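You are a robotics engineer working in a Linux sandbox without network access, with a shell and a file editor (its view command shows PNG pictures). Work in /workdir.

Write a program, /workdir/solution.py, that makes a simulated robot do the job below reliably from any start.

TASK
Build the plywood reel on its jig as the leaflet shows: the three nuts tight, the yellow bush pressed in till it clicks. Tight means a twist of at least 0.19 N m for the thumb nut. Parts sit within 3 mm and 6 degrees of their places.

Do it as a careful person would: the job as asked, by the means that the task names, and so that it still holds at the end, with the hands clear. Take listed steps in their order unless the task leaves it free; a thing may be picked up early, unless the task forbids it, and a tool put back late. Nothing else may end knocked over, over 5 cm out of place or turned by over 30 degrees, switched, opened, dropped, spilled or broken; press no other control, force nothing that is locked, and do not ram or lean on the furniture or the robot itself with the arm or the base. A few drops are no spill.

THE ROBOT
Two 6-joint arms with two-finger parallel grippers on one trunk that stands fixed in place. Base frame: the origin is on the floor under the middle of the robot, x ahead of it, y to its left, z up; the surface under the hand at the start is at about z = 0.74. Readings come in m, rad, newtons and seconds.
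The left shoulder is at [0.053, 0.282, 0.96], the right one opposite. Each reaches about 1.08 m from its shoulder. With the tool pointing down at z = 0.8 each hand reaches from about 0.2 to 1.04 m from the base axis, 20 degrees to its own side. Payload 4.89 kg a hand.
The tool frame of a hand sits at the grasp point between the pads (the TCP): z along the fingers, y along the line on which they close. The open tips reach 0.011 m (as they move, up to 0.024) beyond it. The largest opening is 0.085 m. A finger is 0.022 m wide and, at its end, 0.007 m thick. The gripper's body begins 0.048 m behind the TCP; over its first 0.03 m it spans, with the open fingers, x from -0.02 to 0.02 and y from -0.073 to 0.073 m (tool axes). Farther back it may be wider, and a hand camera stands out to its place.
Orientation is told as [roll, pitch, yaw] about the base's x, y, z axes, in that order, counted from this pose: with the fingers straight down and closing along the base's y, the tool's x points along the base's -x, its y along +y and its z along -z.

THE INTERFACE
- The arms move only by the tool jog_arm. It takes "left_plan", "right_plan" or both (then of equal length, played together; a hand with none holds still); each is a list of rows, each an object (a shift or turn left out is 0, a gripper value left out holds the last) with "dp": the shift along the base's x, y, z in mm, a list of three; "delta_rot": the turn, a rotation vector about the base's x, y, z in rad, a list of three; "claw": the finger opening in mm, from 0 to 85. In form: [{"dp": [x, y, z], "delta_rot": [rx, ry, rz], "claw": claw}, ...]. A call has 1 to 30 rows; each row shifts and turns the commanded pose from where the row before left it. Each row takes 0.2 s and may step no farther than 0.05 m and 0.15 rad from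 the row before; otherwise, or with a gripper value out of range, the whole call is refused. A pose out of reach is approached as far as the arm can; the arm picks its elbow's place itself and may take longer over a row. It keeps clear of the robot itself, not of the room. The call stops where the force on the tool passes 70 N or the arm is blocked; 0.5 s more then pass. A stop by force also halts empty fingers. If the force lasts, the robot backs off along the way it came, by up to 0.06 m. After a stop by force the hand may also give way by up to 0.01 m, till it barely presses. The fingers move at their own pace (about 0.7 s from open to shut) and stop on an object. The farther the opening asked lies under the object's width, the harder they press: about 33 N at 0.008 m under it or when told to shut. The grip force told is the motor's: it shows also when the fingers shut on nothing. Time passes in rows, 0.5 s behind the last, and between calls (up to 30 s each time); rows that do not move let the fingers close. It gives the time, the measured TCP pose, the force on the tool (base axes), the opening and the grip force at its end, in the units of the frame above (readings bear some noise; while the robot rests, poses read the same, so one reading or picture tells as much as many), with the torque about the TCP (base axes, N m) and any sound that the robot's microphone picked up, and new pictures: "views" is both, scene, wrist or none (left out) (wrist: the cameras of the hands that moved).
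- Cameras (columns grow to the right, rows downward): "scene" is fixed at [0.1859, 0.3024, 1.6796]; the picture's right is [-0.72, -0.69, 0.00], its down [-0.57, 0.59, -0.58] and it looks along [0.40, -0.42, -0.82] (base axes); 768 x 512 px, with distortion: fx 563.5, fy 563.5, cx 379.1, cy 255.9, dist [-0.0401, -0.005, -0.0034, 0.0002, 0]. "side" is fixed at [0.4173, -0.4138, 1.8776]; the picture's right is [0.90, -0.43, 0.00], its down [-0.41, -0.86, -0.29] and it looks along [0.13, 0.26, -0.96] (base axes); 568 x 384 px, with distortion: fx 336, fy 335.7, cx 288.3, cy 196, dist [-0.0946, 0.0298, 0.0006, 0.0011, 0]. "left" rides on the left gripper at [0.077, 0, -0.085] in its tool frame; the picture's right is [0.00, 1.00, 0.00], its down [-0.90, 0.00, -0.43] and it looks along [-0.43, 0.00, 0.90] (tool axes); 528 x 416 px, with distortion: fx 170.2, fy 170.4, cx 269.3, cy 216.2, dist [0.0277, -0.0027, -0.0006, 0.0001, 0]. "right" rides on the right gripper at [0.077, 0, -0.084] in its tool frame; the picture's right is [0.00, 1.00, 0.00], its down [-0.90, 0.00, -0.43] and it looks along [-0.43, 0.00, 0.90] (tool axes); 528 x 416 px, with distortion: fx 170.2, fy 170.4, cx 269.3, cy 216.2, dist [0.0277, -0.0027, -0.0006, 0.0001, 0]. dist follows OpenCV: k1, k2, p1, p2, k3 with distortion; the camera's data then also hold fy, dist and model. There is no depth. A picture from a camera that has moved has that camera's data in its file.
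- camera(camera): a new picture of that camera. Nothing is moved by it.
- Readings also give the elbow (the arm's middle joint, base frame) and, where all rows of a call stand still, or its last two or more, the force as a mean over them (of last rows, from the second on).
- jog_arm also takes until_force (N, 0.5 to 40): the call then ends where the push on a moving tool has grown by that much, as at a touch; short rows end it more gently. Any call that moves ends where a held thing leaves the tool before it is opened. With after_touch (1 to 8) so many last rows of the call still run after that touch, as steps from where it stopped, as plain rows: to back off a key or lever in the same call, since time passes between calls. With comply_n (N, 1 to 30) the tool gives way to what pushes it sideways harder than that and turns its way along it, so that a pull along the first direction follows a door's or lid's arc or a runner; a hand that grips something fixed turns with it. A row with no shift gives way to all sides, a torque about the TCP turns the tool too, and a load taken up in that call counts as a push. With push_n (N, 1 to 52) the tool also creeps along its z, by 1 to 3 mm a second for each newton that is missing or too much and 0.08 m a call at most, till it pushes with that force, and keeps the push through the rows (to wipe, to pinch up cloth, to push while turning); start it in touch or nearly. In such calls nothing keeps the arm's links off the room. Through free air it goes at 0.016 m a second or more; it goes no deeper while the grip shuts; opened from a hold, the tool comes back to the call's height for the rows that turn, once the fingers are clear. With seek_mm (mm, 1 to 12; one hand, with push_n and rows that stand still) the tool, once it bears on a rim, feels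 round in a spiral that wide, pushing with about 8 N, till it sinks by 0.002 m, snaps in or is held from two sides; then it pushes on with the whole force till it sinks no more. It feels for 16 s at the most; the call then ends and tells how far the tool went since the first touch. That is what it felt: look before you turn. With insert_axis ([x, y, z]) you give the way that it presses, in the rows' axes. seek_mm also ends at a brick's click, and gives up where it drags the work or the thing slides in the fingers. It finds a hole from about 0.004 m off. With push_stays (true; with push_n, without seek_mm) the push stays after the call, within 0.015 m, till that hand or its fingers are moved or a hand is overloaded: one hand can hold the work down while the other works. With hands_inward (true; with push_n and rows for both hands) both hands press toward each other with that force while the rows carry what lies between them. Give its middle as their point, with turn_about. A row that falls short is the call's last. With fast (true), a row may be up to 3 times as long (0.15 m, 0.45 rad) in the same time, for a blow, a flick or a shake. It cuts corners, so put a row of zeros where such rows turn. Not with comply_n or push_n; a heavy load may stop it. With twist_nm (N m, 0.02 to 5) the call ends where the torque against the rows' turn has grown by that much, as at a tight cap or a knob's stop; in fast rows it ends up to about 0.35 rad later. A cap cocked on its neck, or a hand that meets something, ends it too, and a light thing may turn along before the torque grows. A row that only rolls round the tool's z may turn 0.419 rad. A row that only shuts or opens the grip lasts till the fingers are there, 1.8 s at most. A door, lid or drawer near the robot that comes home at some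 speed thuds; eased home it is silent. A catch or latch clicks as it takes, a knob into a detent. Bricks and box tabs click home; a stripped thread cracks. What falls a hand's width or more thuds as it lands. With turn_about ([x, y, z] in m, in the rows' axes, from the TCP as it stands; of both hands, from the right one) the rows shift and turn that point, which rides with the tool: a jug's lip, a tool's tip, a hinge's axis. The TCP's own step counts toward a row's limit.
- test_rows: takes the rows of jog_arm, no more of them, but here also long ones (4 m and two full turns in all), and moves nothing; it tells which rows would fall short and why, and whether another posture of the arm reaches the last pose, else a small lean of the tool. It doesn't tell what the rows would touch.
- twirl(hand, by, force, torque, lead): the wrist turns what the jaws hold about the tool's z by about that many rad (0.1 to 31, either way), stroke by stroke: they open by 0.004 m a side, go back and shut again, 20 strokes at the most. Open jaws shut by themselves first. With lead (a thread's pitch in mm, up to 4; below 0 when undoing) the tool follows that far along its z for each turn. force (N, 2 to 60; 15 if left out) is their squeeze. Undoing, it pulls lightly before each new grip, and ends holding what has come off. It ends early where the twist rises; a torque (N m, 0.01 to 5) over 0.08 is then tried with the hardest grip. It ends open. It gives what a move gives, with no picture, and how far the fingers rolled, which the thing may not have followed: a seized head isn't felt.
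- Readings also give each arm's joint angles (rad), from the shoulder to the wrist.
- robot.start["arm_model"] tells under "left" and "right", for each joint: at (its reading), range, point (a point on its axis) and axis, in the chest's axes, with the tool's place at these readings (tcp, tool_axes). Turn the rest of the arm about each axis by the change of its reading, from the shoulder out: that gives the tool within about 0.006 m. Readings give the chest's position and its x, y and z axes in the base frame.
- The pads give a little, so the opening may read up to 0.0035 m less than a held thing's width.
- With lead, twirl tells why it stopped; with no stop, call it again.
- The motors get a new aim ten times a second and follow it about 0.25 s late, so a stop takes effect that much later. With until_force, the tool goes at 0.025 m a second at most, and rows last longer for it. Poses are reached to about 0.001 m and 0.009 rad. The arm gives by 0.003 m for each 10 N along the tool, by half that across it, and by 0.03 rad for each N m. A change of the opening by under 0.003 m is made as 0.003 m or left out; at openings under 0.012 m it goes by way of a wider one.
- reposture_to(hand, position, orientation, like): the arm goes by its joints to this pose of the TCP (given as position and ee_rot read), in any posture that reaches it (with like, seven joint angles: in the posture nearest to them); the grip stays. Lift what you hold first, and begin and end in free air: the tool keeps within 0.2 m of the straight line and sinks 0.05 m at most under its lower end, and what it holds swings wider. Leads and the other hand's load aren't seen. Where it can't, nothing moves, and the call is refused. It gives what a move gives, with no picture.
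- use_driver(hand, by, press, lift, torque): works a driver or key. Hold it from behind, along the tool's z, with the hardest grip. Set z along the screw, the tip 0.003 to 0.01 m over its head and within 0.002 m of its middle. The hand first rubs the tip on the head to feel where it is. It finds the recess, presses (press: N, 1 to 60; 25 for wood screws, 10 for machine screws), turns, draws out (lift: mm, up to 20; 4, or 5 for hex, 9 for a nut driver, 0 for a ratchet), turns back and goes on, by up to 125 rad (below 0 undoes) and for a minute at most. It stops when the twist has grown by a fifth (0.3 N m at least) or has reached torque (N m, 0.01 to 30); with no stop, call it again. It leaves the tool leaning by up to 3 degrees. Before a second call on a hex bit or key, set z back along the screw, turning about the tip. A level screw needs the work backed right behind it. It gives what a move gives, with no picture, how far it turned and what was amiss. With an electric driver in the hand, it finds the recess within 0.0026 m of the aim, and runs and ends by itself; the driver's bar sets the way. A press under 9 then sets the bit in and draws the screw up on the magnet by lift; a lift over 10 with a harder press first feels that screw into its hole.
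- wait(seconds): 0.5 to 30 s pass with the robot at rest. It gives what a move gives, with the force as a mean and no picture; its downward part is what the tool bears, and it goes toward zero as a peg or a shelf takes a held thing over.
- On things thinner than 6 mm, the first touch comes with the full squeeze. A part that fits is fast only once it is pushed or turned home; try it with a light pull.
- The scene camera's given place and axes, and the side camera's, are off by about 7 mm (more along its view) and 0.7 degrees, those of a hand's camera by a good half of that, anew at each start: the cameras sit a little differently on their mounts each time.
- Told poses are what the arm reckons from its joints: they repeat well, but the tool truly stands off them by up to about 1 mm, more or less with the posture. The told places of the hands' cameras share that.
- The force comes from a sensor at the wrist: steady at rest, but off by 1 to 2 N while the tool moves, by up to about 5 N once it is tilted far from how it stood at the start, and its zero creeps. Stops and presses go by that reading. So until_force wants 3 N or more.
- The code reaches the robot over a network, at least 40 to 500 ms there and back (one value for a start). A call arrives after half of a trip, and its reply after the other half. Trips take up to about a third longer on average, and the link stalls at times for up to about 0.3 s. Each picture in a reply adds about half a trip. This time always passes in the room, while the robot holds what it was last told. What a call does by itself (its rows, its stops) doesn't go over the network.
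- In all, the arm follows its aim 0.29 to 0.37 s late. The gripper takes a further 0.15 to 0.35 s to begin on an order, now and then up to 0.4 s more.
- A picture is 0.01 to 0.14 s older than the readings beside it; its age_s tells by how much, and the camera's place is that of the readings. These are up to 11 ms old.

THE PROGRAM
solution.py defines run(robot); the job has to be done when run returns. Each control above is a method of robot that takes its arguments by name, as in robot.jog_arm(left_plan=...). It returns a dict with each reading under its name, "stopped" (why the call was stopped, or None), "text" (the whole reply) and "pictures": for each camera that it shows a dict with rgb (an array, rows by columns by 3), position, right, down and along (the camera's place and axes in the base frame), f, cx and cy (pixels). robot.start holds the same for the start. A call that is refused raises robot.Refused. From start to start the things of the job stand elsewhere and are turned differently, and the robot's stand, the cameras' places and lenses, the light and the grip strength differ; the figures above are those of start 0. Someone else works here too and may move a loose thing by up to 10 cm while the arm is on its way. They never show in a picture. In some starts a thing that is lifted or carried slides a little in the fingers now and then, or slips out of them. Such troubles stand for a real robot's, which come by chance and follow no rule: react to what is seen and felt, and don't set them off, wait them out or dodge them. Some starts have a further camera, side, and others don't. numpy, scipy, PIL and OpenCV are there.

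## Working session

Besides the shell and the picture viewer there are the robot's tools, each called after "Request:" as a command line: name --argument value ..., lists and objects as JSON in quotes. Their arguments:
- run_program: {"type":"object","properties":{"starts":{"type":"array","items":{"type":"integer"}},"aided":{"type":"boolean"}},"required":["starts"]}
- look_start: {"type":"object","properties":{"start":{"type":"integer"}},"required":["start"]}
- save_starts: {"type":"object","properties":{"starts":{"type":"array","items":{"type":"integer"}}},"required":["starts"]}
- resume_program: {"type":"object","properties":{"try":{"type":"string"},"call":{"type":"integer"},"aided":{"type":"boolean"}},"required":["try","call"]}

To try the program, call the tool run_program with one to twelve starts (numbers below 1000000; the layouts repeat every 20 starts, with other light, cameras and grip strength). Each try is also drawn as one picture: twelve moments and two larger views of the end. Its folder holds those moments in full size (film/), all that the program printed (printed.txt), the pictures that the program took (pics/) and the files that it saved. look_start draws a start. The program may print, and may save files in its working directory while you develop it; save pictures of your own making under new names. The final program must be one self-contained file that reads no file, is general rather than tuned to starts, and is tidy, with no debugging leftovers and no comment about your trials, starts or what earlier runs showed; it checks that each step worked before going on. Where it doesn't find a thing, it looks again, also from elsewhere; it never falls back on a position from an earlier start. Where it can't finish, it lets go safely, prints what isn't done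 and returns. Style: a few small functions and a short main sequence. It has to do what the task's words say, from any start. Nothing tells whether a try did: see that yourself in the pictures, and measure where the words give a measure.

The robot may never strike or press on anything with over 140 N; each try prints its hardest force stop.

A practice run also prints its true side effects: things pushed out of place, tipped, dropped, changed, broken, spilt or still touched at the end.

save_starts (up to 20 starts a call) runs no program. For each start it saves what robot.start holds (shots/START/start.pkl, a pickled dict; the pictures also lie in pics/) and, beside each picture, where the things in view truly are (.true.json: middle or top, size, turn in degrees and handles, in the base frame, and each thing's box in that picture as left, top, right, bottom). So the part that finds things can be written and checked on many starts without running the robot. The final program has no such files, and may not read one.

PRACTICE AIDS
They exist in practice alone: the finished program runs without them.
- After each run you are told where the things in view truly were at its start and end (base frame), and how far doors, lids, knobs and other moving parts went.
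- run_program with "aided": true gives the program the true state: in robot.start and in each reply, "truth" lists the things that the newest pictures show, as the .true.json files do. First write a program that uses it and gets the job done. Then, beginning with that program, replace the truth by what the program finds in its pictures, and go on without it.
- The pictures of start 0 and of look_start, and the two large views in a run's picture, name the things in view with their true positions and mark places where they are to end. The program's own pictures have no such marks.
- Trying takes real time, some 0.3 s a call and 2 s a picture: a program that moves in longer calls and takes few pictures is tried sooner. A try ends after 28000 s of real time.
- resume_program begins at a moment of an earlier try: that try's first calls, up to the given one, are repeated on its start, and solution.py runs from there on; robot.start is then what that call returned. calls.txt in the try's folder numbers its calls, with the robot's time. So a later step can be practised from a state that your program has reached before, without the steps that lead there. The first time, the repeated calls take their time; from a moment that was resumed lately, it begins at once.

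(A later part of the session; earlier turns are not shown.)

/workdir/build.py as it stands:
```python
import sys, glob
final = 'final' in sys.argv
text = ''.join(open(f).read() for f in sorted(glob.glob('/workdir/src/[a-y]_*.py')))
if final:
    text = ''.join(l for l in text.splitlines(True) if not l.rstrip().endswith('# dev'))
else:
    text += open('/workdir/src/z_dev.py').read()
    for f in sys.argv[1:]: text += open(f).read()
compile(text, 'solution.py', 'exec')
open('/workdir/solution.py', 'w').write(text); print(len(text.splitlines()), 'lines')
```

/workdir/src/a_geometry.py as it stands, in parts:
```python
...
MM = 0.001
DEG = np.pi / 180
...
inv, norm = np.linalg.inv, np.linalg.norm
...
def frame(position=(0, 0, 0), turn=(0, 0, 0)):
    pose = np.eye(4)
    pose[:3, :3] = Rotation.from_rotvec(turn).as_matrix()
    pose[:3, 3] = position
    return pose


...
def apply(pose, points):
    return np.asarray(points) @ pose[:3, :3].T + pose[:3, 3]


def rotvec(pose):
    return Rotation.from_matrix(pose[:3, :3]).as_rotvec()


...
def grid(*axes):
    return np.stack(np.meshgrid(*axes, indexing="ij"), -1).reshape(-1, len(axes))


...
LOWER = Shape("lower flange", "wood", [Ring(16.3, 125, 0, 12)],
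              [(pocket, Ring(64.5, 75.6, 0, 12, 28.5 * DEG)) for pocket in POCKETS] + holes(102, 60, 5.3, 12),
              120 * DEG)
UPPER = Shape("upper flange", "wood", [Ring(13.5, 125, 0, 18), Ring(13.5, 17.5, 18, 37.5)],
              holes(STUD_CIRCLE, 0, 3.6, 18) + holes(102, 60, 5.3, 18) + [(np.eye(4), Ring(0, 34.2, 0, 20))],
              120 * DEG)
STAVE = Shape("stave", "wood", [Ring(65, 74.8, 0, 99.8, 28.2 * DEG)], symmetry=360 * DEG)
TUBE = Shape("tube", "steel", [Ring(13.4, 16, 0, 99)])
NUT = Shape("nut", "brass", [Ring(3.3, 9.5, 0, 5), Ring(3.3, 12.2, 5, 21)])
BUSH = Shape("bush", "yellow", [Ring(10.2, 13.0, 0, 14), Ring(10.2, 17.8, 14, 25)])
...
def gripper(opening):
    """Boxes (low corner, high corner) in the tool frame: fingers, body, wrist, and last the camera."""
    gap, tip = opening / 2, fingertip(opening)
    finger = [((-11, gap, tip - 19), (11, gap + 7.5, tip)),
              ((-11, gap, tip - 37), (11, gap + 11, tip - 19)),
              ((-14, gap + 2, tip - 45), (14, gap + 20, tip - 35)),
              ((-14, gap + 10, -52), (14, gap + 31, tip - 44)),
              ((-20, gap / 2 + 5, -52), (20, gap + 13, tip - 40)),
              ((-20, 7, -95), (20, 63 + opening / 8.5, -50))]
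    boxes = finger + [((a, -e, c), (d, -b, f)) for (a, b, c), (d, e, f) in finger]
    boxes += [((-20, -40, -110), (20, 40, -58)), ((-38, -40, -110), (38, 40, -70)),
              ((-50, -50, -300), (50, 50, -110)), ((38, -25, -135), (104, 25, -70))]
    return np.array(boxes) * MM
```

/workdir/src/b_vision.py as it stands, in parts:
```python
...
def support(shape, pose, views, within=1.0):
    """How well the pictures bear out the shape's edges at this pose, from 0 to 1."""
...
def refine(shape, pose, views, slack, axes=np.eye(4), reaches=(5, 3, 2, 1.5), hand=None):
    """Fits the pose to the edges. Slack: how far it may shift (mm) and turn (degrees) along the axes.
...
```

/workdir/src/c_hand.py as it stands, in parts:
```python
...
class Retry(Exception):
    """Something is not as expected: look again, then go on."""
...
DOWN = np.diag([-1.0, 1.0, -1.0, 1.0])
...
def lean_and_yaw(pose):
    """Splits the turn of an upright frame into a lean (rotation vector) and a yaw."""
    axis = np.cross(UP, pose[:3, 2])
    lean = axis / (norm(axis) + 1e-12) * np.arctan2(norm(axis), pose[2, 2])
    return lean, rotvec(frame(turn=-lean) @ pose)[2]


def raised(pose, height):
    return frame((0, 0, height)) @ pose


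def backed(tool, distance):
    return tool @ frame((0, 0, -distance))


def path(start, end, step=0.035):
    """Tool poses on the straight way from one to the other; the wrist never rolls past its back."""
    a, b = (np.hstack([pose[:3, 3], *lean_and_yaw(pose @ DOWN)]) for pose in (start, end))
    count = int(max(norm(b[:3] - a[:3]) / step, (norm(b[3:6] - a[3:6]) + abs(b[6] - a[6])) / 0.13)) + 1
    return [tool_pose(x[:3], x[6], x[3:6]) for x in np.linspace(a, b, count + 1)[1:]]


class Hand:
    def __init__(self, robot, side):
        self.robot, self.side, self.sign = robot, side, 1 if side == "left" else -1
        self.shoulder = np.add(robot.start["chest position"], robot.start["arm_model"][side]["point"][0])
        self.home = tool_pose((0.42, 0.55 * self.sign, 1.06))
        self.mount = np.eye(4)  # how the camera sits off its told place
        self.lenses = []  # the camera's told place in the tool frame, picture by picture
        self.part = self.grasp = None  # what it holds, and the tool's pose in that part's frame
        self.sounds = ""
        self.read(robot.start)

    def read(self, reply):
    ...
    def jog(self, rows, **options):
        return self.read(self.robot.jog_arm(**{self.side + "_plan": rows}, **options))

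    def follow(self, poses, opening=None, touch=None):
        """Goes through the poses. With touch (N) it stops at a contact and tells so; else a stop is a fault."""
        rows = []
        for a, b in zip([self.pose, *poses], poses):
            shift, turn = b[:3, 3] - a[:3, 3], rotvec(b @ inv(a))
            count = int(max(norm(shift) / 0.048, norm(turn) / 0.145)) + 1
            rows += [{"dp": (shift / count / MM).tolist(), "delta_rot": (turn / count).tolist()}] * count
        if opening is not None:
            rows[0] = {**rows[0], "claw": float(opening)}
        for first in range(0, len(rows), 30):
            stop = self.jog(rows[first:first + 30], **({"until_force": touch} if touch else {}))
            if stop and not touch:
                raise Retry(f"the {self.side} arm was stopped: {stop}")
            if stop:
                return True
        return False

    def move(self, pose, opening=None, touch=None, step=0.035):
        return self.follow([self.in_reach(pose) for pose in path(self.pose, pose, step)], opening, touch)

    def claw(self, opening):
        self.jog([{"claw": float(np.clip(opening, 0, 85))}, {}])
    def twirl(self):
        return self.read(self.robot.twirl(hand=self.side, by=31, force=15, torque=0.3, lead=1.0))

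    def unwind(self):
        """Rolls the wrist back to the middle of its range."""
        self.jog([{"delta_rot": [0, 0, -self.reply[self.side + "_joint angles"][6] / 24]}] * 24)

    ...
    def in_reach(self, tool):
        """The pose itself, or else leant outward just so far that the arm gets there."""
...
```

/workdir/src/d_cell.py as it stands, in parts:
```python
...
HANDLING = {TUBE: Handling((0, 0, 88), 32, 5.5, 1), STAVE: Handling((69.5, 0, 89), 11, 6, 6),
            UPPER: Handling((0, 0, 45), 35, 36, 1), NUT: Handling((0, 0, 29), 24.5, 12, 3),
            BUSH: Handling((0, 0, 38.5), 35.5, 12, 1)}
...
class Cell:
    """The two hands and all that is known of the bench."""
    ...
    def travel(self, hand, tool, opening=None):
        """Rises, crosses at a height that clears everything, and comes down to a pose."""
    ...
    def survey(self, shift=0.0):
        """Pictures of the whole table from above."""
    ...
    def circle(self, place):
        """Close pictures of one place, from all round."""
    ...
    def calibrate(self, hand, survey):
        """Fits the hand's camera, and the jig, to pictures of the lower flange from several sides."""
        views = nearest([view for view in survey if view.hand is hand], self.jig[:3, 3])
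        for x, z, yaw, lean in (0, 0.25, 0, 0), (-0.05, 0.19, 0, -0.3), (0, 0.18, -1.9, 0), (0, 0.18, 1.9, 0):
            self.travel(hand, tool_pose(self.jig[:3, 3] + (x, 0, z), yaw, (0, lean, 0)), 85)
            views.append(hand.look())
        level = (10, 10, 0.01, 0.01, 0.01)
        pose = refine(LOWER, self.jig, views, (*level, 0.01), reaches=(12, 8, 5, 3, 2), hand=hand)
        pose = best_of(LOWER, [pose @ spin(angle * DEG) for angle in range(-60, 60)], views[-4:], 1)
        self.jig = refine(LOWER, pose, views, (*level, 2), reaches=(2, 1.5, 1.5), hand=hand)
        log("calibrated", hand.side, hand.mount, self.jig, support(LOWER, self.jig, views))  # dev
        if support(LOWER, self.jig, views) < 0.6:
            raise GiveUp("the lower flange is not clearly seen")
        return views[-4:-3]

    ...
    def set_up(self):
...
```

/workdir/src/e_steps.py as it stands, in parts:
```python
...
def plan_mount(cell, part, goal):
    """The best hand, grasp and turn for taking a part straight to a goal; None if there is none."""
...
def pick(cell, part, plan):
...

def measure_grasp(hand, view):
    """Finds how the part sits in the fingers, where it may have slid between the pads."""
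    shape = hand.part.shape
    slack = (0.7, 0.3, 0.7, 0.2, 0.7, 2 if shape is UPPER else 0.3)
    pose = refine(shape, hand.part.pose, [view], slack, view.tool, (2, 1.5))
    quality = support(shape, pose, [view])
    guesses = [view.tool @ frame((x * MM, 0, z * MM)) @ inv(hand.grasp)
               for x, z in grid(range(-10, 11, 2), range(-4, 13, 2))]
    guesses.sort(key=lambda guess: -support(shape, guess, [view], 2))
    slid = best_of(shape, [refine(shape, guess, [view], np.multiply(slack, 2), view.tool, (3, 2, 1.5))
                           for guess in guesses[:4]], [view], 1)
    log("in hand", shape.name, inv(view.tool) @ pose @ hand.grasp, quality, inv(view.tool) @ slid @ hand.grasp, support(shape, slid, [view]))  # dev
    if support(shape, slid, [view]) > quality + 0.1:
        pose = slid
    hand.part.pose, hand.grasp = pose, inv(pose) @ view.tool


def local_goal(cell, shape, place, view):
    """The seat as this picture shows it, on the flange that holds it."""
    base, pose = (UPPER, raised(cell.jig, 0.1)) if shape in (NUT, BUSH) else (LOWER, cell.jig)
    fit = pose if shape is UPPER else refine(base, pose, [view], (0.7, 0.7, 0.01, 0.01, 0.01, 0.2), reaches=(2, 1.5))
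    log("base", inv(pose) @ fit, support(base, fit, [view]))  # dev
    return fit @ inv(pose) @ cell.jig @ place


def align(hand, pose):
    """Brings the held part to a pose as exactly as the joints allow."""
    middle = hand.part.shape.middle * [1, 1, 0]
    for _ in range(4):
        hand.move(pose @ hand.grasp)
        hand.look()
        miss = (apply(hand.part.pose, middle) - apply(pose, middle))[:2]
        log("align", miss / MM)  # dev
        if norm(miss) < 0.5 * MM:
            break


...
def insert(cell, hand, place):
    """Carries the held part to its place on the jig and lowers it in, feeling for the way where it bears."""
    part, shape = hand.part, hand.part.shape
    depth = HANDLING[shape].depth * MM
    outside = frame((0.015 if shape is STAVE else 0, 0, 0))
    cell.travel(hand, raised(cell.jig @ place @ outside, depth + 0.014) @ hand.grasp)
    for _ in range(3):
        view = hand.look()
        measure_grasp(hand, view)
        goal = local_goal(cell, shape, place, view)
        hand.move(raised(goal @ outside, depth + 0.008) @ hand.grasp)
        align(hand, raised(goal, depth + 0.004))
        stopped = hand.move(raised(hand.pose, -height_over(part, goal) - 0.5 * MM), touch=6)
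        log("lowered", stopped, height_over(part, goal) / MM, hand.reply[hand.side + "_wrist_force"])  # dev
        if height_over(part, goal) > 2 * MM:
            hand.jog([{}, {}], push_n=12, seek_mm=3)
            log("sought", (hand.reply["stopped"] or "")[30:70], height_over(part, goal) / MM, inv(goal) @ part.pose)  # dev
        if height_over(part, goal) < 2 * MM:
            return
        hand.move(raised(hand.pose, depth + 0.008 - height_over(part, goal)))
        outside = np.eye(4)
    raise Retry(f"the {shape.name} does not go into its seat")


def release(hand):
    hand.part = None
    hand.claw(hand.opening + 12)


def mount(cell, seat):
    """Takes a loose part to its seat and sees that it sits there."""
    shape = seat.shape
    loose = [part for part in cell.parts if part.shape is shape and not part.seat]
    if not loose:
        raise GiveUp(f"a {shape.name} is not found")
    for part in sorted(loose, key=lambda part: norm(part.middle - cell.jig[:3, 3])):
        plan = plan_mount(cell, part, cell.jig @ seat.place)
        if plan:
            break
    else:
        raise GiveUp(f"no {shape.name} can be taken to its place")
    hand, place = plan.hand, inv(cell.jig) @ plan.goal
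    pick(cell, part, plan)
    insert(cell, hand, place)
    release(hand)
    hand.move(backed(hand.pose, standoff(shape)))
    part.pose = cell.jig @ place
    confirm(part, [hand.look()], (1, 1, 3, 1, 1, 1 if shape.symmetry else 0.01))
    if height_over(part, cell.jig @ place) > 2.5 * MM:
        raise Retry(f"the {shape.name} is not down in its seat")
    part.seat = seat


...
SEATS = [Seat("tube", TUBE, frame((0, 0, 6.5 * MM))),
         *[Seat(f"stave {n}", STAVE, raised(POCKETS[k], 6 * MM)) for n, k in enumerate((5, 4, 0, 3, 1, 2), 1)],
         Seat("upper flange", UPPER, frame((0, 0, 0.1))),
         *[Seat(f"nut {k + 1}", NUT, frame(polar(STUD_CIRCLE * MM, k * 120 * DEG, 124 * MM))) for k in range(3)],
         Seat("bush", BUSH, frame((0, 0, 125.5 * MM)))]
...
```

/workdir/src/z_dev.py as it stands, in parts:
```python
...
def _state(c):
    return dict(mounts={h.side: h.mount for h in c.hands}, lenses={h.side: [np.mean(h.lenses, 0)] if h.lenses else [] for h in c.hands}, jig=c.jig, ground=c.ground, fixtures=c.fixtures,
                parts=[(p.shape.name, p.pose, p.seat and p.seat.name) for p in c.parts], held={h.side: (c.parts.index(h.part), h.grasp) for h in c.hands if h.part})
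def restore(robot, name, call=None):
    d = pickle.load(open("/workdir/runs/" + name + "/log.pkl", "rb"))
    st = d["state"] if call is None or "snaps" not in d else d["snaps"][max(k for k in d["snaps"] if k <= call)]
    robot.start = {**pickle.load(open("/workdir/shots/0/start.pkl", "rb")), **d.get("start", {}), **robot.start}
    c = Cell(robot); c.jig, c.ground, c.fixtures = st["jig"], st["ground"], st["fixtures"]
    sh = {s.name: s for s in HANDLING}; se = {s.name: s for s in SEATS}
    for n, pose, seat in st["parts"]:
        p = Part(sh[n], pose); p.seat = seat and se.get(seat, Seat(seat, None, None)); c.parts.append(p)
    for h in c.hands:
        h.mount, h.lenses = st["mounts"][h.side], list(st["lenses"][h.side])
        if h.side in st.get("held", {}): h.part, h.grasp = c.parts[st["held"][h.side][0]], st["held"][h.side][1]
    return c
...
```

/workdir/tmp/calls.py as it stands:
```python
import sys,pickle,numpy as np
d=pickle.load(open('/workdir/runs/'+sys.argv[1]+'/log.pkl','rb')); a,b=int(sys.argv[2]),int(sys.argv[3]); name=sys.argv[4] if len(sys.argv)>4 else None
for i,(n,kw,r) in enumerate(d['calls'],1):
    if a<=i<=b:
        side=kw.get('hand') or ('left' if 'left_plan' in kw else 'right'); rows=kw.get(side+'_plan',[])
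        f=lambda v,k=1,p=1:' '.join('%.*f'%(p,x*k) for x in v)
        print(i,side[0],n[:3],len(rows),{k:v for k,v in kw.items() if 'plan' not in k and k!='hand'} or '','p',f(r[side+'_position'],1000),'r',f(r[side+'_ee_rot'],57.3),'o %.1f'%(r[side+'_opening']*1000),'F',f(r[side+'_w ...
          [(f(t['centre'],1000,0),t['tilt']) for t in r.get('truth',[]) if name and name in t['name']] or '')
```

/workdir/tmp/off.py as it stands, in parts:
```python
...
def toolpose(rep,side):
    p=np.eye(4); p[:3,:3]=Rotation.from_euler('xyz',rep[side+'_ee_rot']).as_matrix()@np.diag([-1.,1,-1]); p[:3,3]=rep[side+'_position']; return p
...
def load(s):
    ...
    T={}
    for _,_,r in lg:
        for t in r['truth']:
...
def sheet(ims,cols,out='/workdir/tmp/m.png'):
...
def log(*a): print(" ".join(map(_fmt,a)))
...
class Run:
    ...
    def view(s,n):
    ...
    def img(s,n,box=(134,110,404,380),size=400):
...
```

View /workdir/tmp/m.png

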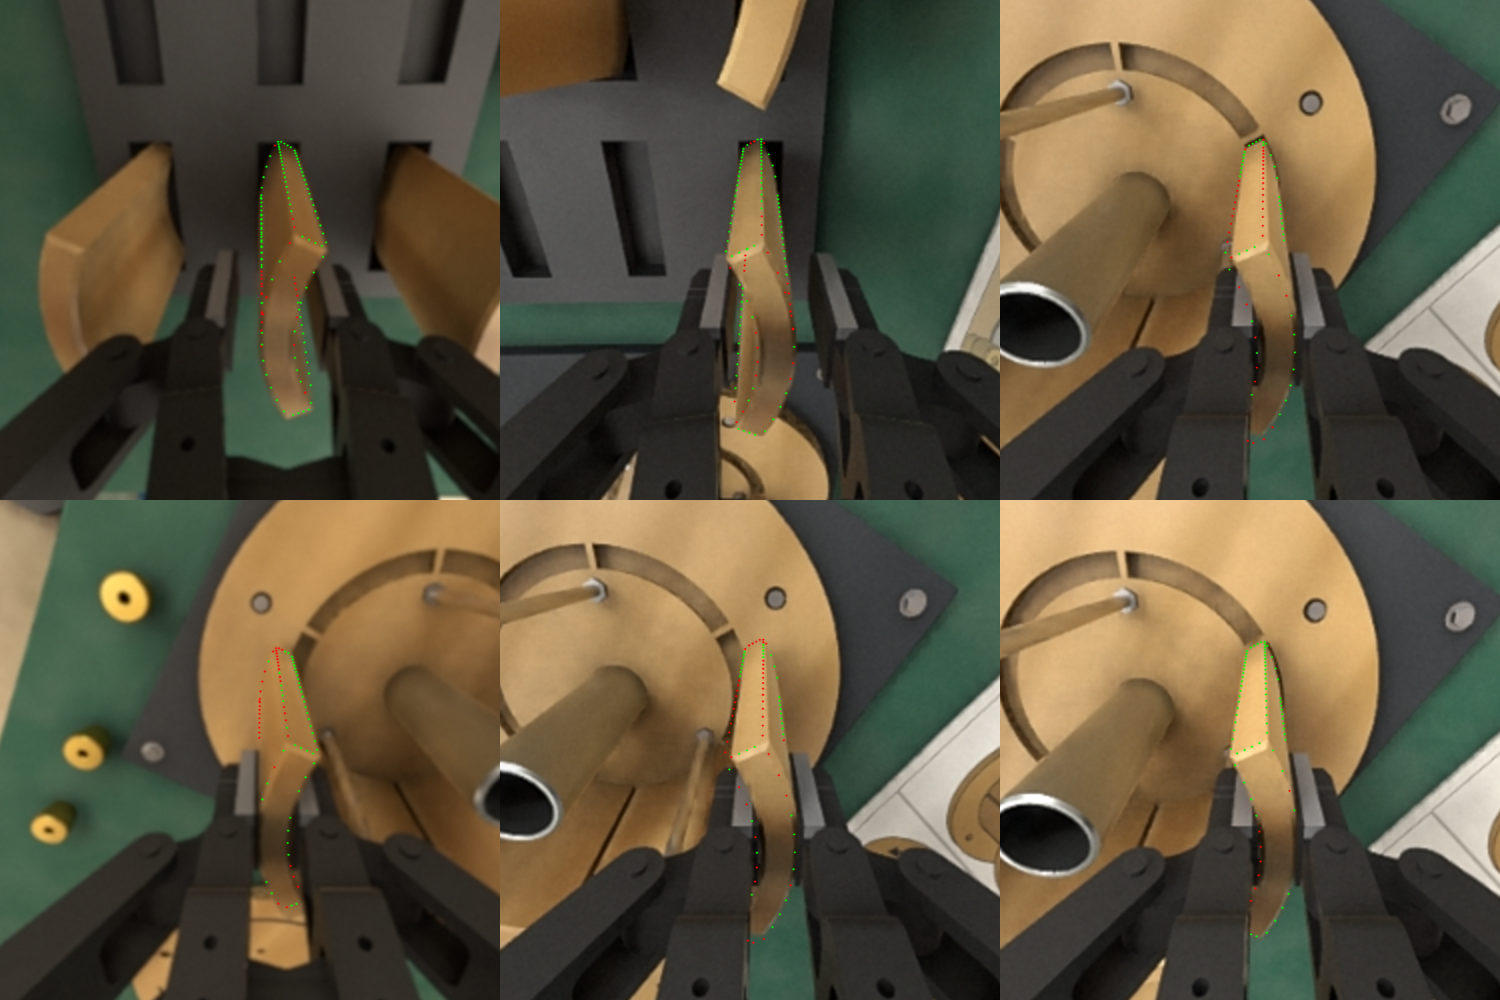

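```bash
cd /workdir && cat > tmp/slides.py <<'EOF'
exec(open('tmp/off.py').read())
import re
for dirn in sorted(glob.glob('runs/'+sys.argv[1]+'*')):
    d=pickle.load(open(dirn+'/log.pkl','rb')); C=d['calls']; L=open(dirn+'/log.txt').read().splitlines(); out=[]; tot=0
    for k,l in enumerate(L):
        m=re.match(r'#(\d+) t\d+ gripped (.*?) (left|right)',l)
        if not m: continue
        n,name,side=int(m[1]),m[2],m[3]; nx=[x for x in L[k+1:k+2] if 'in hand' in x]
        if not nx: continue
        n2=int(nx[0].split()[0][1:]); res=[]; tot+=1
        for q in range(n,n2+1):
            r=C[q-1][2]; T=toolpose(r,side); c=[t for t in r['truth'] if name.split()[0] in t['name']]
            t=min(c,key=lambda t:norm(t['centre']-T[:3,3])); res.append(np.r_[apply(inv(T),t['centre'])*1000,t['tilt']-np.degrees(np.arccos(min(1,-T[2,2]))),(t['yaw']-lean_and_yaw(T@DOWN)[1]/DEG)])
        dd=res[-1]-res[0]; dd[4]=(dd[4]+180)%360-180
        if norm(dd[:3])>1.5 or abs(dd[3])>1.6 or abs(dd[4])>1.5: print(dirn[-7:],n2,name,dd,nx[0].split('in hand')[1])
    print(dirn[-7:],tot,end='; ')
EOF
python3 tmp/slides.py 013
```

```text
start60 11; start61 1; start63 108 stave [ 0.92 -0.56  0.14  1.89 -0.47]  stave <0.3 -0.2 -0.1|-0.0 -0.6 -0.1> 0.68 <-1.4 -0.1 3.0|-0.0 -0.3 0.3> 0.71
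start63 128 stave [ 0.17  0.07  0.34  1.7  -0.31]  stave <-0.1 0.4 -0.2|0.1 0.1 0.0> 0.76 <-0.4 0.6 0.1|0.1 -0.1 -0.1> 0.79
start63 171 stave [0.75 0.57 0.33 1.7  0.59]  stave <0.0 0.3 0.2|0.1 0.3 0.1> 0.69 <0.4 0.7 -0.3|0.4 0.2 -0.4> 0.73
start63 8; start64 8; start66 153 stave [-1.33  0.36  1.13  0.33  2.52]  stave <0.8 -0.1 0.0|-0.1 -0.6 0.0> 0.18 <-6.2 -0.7 7.3|-0.4 0.4 0.1> 0.53
start66 8; start68 12; start69 12; start70 11; start71 187 stave [-1.86 -0.02  0.24  0.14 -0.34]  stave <0.3 0.2 -0.3|0.1 -0.1 -0.0> 0.81 <0.9 0.3 -1.1|0.2 0.1 0.1> 0.82
start71 8; start72 163 stave [ 0.9  -1.7   0.33  0.9  -0.01]  stave <-0.2 0.4 0.1|0.1 0.0 0.3> 0.72 <-0.0 0.5 -0.0|0.3 0.1 0.7> 0.76
start72 8; start73 190 stave [-1.36  0.91  0.11  0.1   0.7 ]  stave <0.3 0.1 -0.4|0.2 -0.2 -0.1> 0.74 <0.6 0.2 -0.6|0.3 -0.1 -0.1> 0.75
start73 8; start74 6; 
```

```bash
cd /workdir && python3 tmp/calls.py 013_start61 75 80 | cut -c1-150;  python3 tmp/calls.py 013_start74 180 185 | cut -c1-150; python3 tmp/calls.py 010_start42 143 146 | cut -c1-150; python3 - <<'EOF'
import pickle
for run,n in (('013_start61',78),('013_start74',183),('010_start42',145)):
    C=pickle.load(open(f'runs/{run}/log.pkl','rb'))['calls']
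    print(C[n-1][2]['stopped'][:30],len(C[n-1][1]['left_plan']),C[n-2][2]['time'],C[n-1][2]['time'],[(t['centre'],t['tilt'],t['foot_top_z']) for t in C[n+10][2].get('truth',[]) if 'stave' in t['name'] and t['tilt']>2])
EOF
```

```text
75 l jog 2 {'until_force': 8} p 588.2 194.1 834.6 r -0.5 -0.3 89.9 o 25.4 F 0.4 0.2 1.0   
76 l jog 1 {'views': 'wrist'} p 588.1 194.2 834.6 r -0.5 -0.3 89.9 o 25.4 F 0.4 0.3 1.0   
77 l jog 2  p 588.1 194.2 834.6 r -0.4 0.2 89.9 o 11.3 F 0.5 0.0 1.3   
78 l jog 5  p 587.7 194.2 996.5 r -0.4 0.2 89.9 o 0.0 F 0.0 -0.8 -0.7 thud stopped in row 5 (left hand): the held thing  
79 l jog 2  p 587.7 194.2 996.5 r -0.4 0.2 89.9 o 12.1 F 0.4 -1.0 -0.6   
80 l jog 2  p 587.5 194.4 1046.0 r -0.4 0.2 89.9 o 12.1 F 0.5 -0.4 0.0   
180 l jog 1 {'views': 'wrist'} p 700.6 195.7 834.8 r 0.4 -0.2 -90.3 o 26.0 F -0.3 -0.4 0.2   
181 l jog 2  p 700.6 195.7 834.7 r 0.2 0.1 -89.9 o 11.3 F -0.2 -0.4 0.4   
182 l jog 4  p 700.3 195.6 960.1 r 0.2 0.1 -89.9 o 11.3 F -0.6 0.1 -0.5   
183 l jog 21  p 629.3 49.9 960.4 r 0.4 0.1 -18.3 o 0.0 F 0.1 0.0 0.4 thud stopped in row 11 (left hand): the held thing 
184 l jog 2  p 629.2 49.7 960.5 r 0.4 0.1 -18.3 o 12.0 F 0.2 -0.1 0.3   
185 l jog 2  p 628.9 49.8 1010.4 r 0.4 0.1 -18.3 o 12.0 F 0.0 0.0 0.2   
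143 l jog 2  p 688.6 394.7 833.9 r 0.1 0.3 90.2 o 11.3 F 0.5 0.6 0.3   
144 l jog 5  p 688.2 394.7 996.3 r 0.1 0.3 90.2 o 11.3 F 0.6 0.8 -0.8   
145 l jog 21  p 673.0 324.2 996.0 r 0.1 0.0 63.6 o 0.0 F 0.6 -0.3 0.2 thud stopped in row 4 (left hand): the held thing  
146 l jog 2  p 672.9 324.0 996.0 r 0.1 0.2 63.5 o 11.9 F 0.7 0.0 -0.1   
stopped in row 5 (left hand):  5 224.3 227.1 []
stopped in row 11 (left hand): 21 411.6 414.9 [([0.616, 0.169, 0.767], 90, [0.754, 0.78])]
stopped in row 4 (left hand):  21 325.5 327.4 []
```

```bash
cd /workdir
cat > tmp/v.py <<'EOF'
exec(open('tmp/off.py').read())
R=Run('013_start74'); ns=[n for n in R.pics if n>183]; print(ns)
sheet([R.img(n,None,528) for n in ns[:5]+[ns[8]]],3)
EOF
python3 tmp/v.py
```

```text
[188, 190, 194, 198, 202, 205, 207, 209, 211, 213, 218, 220, 222, 224, 226]
```

View /workdir/tmp/m.png

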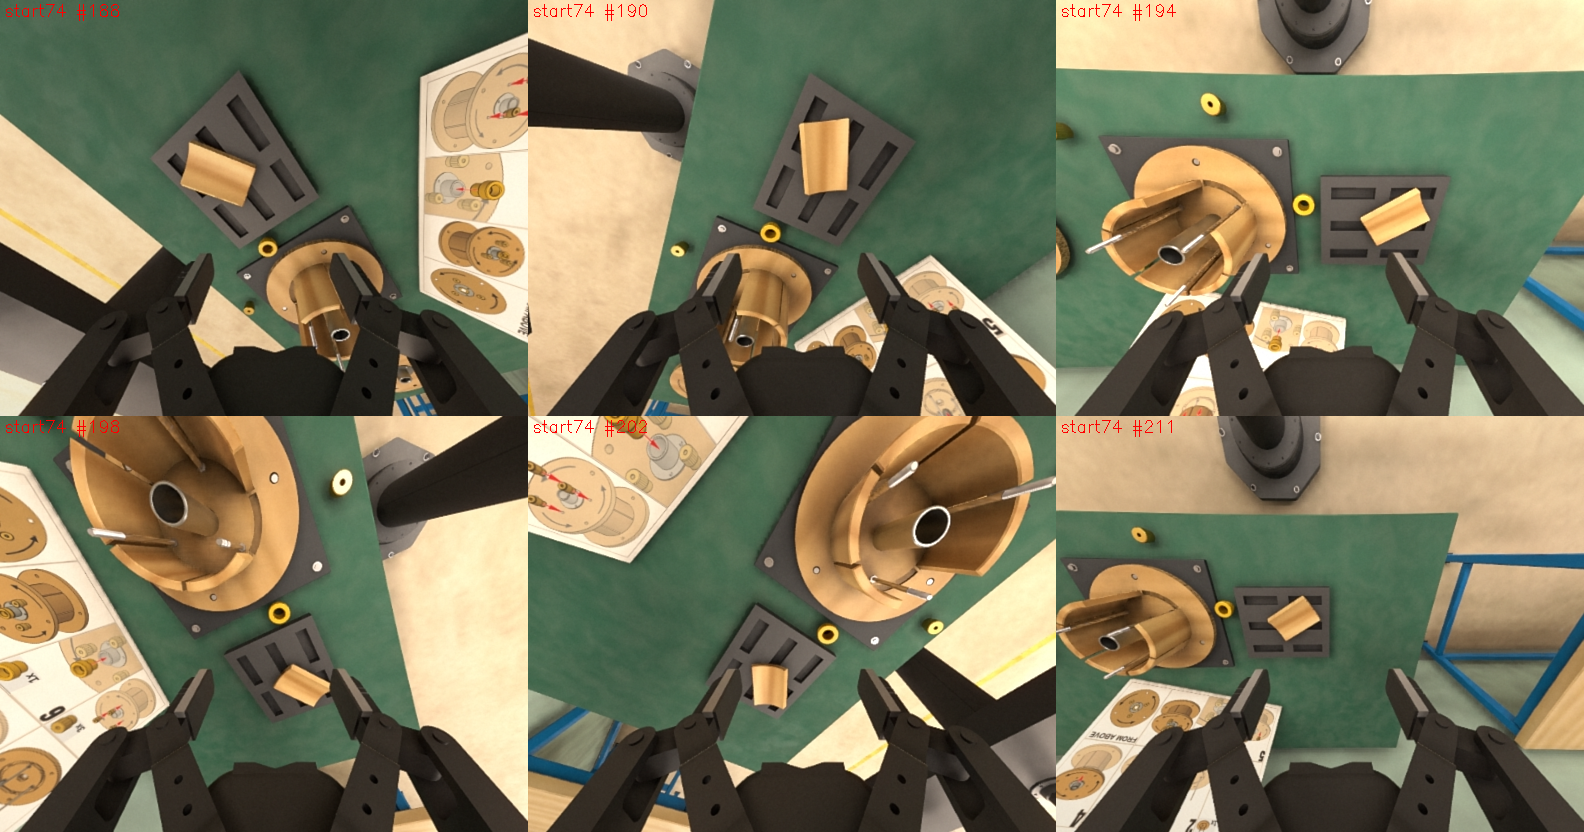

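```bash
cd /workdir && cat runs/013_start*/log.txt | python3 -c "
import sys,re,collections,numpy as np
cur=None; D=collections.defaultdict(lambda: collections.defaultdict(list))
for l in sys.stdin:
    n=[float(x) for x in re.findall(r'-?\d+\.\d+',l)]; w=l.split()
    if len(w)<3: continue
    if w[2]=='in':
        cur=l.split('in hand ')[1].split(' <')[0]; D[cur]['q'].append(n[6]); D[cur]['d'].append(n[:3])
    elif w[2]=='base': D[cur]['base'].append(n[:2]+[n[6]])
    elif w[2]=='lowered': D[cur]['low'].append(n[0])
    elif w[2]=='sought': D[cur]['seek'].append(n[0])
np.set_printoptions(precision=2,suppress=True,linewidth=160)
for k,d in D.items():
    print(k,len(d['q']),'q',np.percentile(d['q'],[0,10,50]),'d',np.mean(d['d'],0),np.std(d['d'],0),'base',np.mean(d['base'],0),np.std(d['base'],0),'stops',[x for x in d['low'] if x>2],'seek',d['seek'])
"
python3 - <<'EOF'
def sub(p,*pairs):
    p='/workdir/src/'+p; s=open(p).read()
    for a,b in pairs:
        assert a in s,(p,a); s=s.replace(a,b)
    open(p,'w').write(s)
sub('a_geometry.py',('''((-20, -40, -110), (20, 40, -58)), ((-38, -40, -110), (38, 40, -70)),
              ((-50, -50, -300), (50, 50, -110)), ((38, -25, -135), (104, 25, -70))]''','''((-27, -42, -110), (20, 42, -58)), ((-59, -17, -127), (-18, 17, -81)), ((-39, -39, -170), (39, 39, -94)),
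              ((-55, -55, -300), (55, 55, -170)), ((30, -22, -130), (102, 22, -75))]'''),
 ('fingers, body, wrist, and last the camera','fingers, body, plug, wrist, and last the camera'))
sub('c_hand.py',('[0, 0, -self.reply[self.side + "_joint angles"][6] / 24]','[0, 0, self.reply[self.side + "_joint angles"][6] / 24]'),
 ('force=15','force=25'),
 ('''                return True
        return False
''','''                return True
        miss = inv(poses[-1]) @ self.pose
        if norm(miss[:3, 3]) > 6 * MM or norm(rotvec(miss)) > 4 * DEG:
            log("short", miss, [l for l in self.reply["text"].splitlines() if "reach" in l])  # dev
            raise Retry(f"the {self.side} arm did not get where it was sent")
        return False
'''),
 ('''        self.lenses = []''','''        self.jig = None  # the pose of the lower flange, as this arm reckons
        self.lenses = []'''))
sub('d_cell.py',('        self.jig = refine(LOWER, pose, views, (*level, 2)','        self.jig = hand.jig = refine(LOWER, pose, views, (*level, 2)'))
sub('z_dev.py',('jig=c.jig,','jig=c.jig, jigs={h.side: h.jig for h in c.hands},'),('        h.mount, h.lenses =','        h.jig = st.get("jigs", {}).get(h.side, c.jig)\n        h.mount, h.lenses ='))
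s=open('/workdir/src/e_steps.py').read()
a,b=s.index('def measure_grasp'),s.index('def align')
s=s[:a]+'''def measure_grasp(hand, view):
    """Finds how the part sits in the fingers. It may have slid between the pads; a stave does so along its arc."""
    shape, held = hand.part.shape, hand.part.pose

    def slid(across, down):
        if shape is STAVE:
            return held @ frame((0, 0, -down * MM), (0, 0, across / HANDLING[STAVE].point[0]))
        return view.tool @ frame((across * MM, 0, down * MM)) @ inv(hand.grasp)

    def fitted(slide, within):
        pose = refine(shape, slid(*slide), [view], slack, view.tool, (2, 1.5)) if within == 1 else slid(*slide)
        return support(shape, pose, [view], within) - 0.003 * np.dot(slide, slide), pose

    slack = (0.6, 0.5, 0.6, 0.3, 0.6, 2 if shape is UPPER else 0.5)
    slides = sorted(grid(np.arange(-7.5, 8, 1.5), np.arange(-3, 8, 1.5)), key=lambda slide: -fitted(slide, 1.5)[0])
    quality, pose = max((fitted(slide, 1) for slide in [(0, 0), *slides[:4]]), key=lambda fit: fit[0])
    log("in hand", shape.name, inv(view.tool) @ pose @ hand.grasp, quality, fitted((0, 0), 1)[0], slides[0])  # dev
    hand.part.pose, hand.grasp = pose, inv(pose) @ view.tool


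def local_goal(hand, place, view):
    """The seat as this picture shows it, on the flange that holds it."""
    shape = hand.part.shape
    base, pose = (UPPER, raised(hand.jig, 0.1)) if shape in (NUT, BUSH) else (LOWER, hand.jig)
    fit = pose if shape is UPPER else refine(base, pose, [view], (0.7, 0.7, 0.01, 0.01, 0.01, 0.2), reaches=(2, 1.5))
    log("base", inv(pose) @ fit, support(base, fit, [view]))  # dev
    return fit @ inv(pose) @ hand.jig @ place


'''+s[b:]
s=s.replace('local_goal(cell, shape, place, view)','local_goal(hand, place, view)').replace('cell.travel(hand, raised(cell.jig @ place @ outside','cell.travel(hand, raised(hand.jig @ place @ outside')
s=s.replace('    part.pose = cell.jig @ place\n','    part.pose = hand.jig @ place\n')
open('/workdir/src/e_steps.py','w').write(s)
EOF
cat > tmp/t_mess.py <<'EOF'
def _dev(robot):
    import zlib
    rng = np.random.default_rng(zlib.crc32(robot.start["pictures"]["scene"]["rgb"].tobytes()))
    cell = Cell(robot); cell.set_up(); records = []
    late = rng.random() < 0.5
    for seat in SEATS:
        try:
            if rng.random() > {STAVE: 0.3 if late else 0.5, TUBE: 0.3 if late else 0.8, UPPER: 0.3 if late else 1, NUT: 1, BUSH: 1}[seat.shape]:
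                mount(cell, seat); continue
            loose = sorted((p for p in cell.parts if p.shape is seat.shape and not p.seat), key=lambda p: norm(p.middle - cell.jig[:3, 3]))
            plans = [(p, plan_mount(cell, p, cell.jig @ seat.place)) for p in loose]
            plans = [x for x in plans if x[1]]
            if not plans: continue
            part, plan = plans[0]; hand = plan.hand
            pick(cell, part, plan)
            start = part.middle
            end = raised(plan.goal, 0.03) @ hand.grasp
            z = {STAVE: 0.99, TUBE: 0.99, UPPER: 0.94, NUT: 0.93, BUSH: 0.94}[seat.shape]
            hand.move(raised(hand.pose, z - hand.pose[2, 3]))
            way = [hand.in_reach(p) for p in path(hand.pose, raised(end, z - end[2, 3]))]
            k = int(len(way) * rng.random() ** 1.5)
            cell.parts.remove(part); hand.part = None
            if k: hand.follow(way[:k])
            hand.follow(way[k:k + 4], 85)
            hand.jog([{}] * 5); hand.move(raised(hand.pose, 0.04))
            first = len(_CALLS); log("DROP", seat.name, k, len(way), hand.sounds); hand.sounds = ""
            place = (start + hand.pose[:3, 3]) / 2
            cell.circle(place); cell.survey()
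            records.append(dict(name=seat.shape.name, first=first, last=len(_CALLS), place=place, known=[(p.shape.name, p.pose, bool(p.seat)) for p in cell.parts]))
            pickle.dump(records, open("records.pkl", "wb"))
        except (Retry, GiveUp) as reason:
            log("RETRY", reason)
            for hand in cell.hands:
                if hand.opening < 80:
                    release(hand); hand.move(backed(hand.pose, 0.06))
            if "not where" in str(reason):
                loose = [p for p in cell.parts if p.shape is seat.shape and not p.seat]
                if loose: cell.parts.remove(min(loose, key=lambda p: min(norm(p.middle - h.pose[:3, 3]) for h in cell.hands)))
EOF
python3 build.py tmp/t_mess.py
```

```text
tube 12 q [0.58 0.76 0.81] d [ 0.04  0.23 -0.17] [0.19 0.29 0.18] base [0.21 0.33 0.79] [0.23 0.37 0.01] stops [3.97, 3.05, 2.72, 3.94, 4.71, 2.93, 4.13, 3.45, 3.97, 4.01, 3.45, 3.06] seek [-0.23, -1.15, -0.48, -0.56, -1.09, -1.16, 0.04, -1.05, -0.43, -0.58, -0.85, -0.54]
stave 66 q [0.18 0.56 0.71] d [ 0.09  0.16 -0.09] [0.27 0.32 0.2 ] base [0.2  0.31 0.54] [0.42 0.63 0.12] stops [4.51, 5.19, 4.7, 4.78, 3.0, 4.83, 4.51, 4.61, 4.24] seek [-0.59, 0.08, -0.47, -0.41, 2.87, -0.11, -0.54, -0.54, -0.16]
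upper flange 11 q [0.26 0.7  0.74] d [ 0.11  0.26 -0.03] [0.27 0.39 0.28] base [0.   0.   0.04] [0.   0.   0.01] stops [6.43, 5.74, 4.87, 5.92, 27.47, 36.32] seek [-0.46, -0.16, -0.53, 3.94, -4.41, -0.08]
nut 12 q [0.55 0.58 0.68] d [ 0.22  0.32 -0.04] [0.2  0.2  0.18] base [-0.02  0.52  0.72] [0.75 0.72 0.05] stops [9.66, 8.48, 10.07, 10.07, 10.57, 12.73, 13.77] seek [-0.74, -2.02, -1.03, -0.43, 0.08, 1.83, 1.66]
bush 2 q [0.8  0.8  0.81] d [ 0.05  0.45 -0.1 ] [0.05 0.05 0.1 ] base [0.55 1.25 0.64] [0.65 0.05 0.01] stops [] seek []
1062 lines
```

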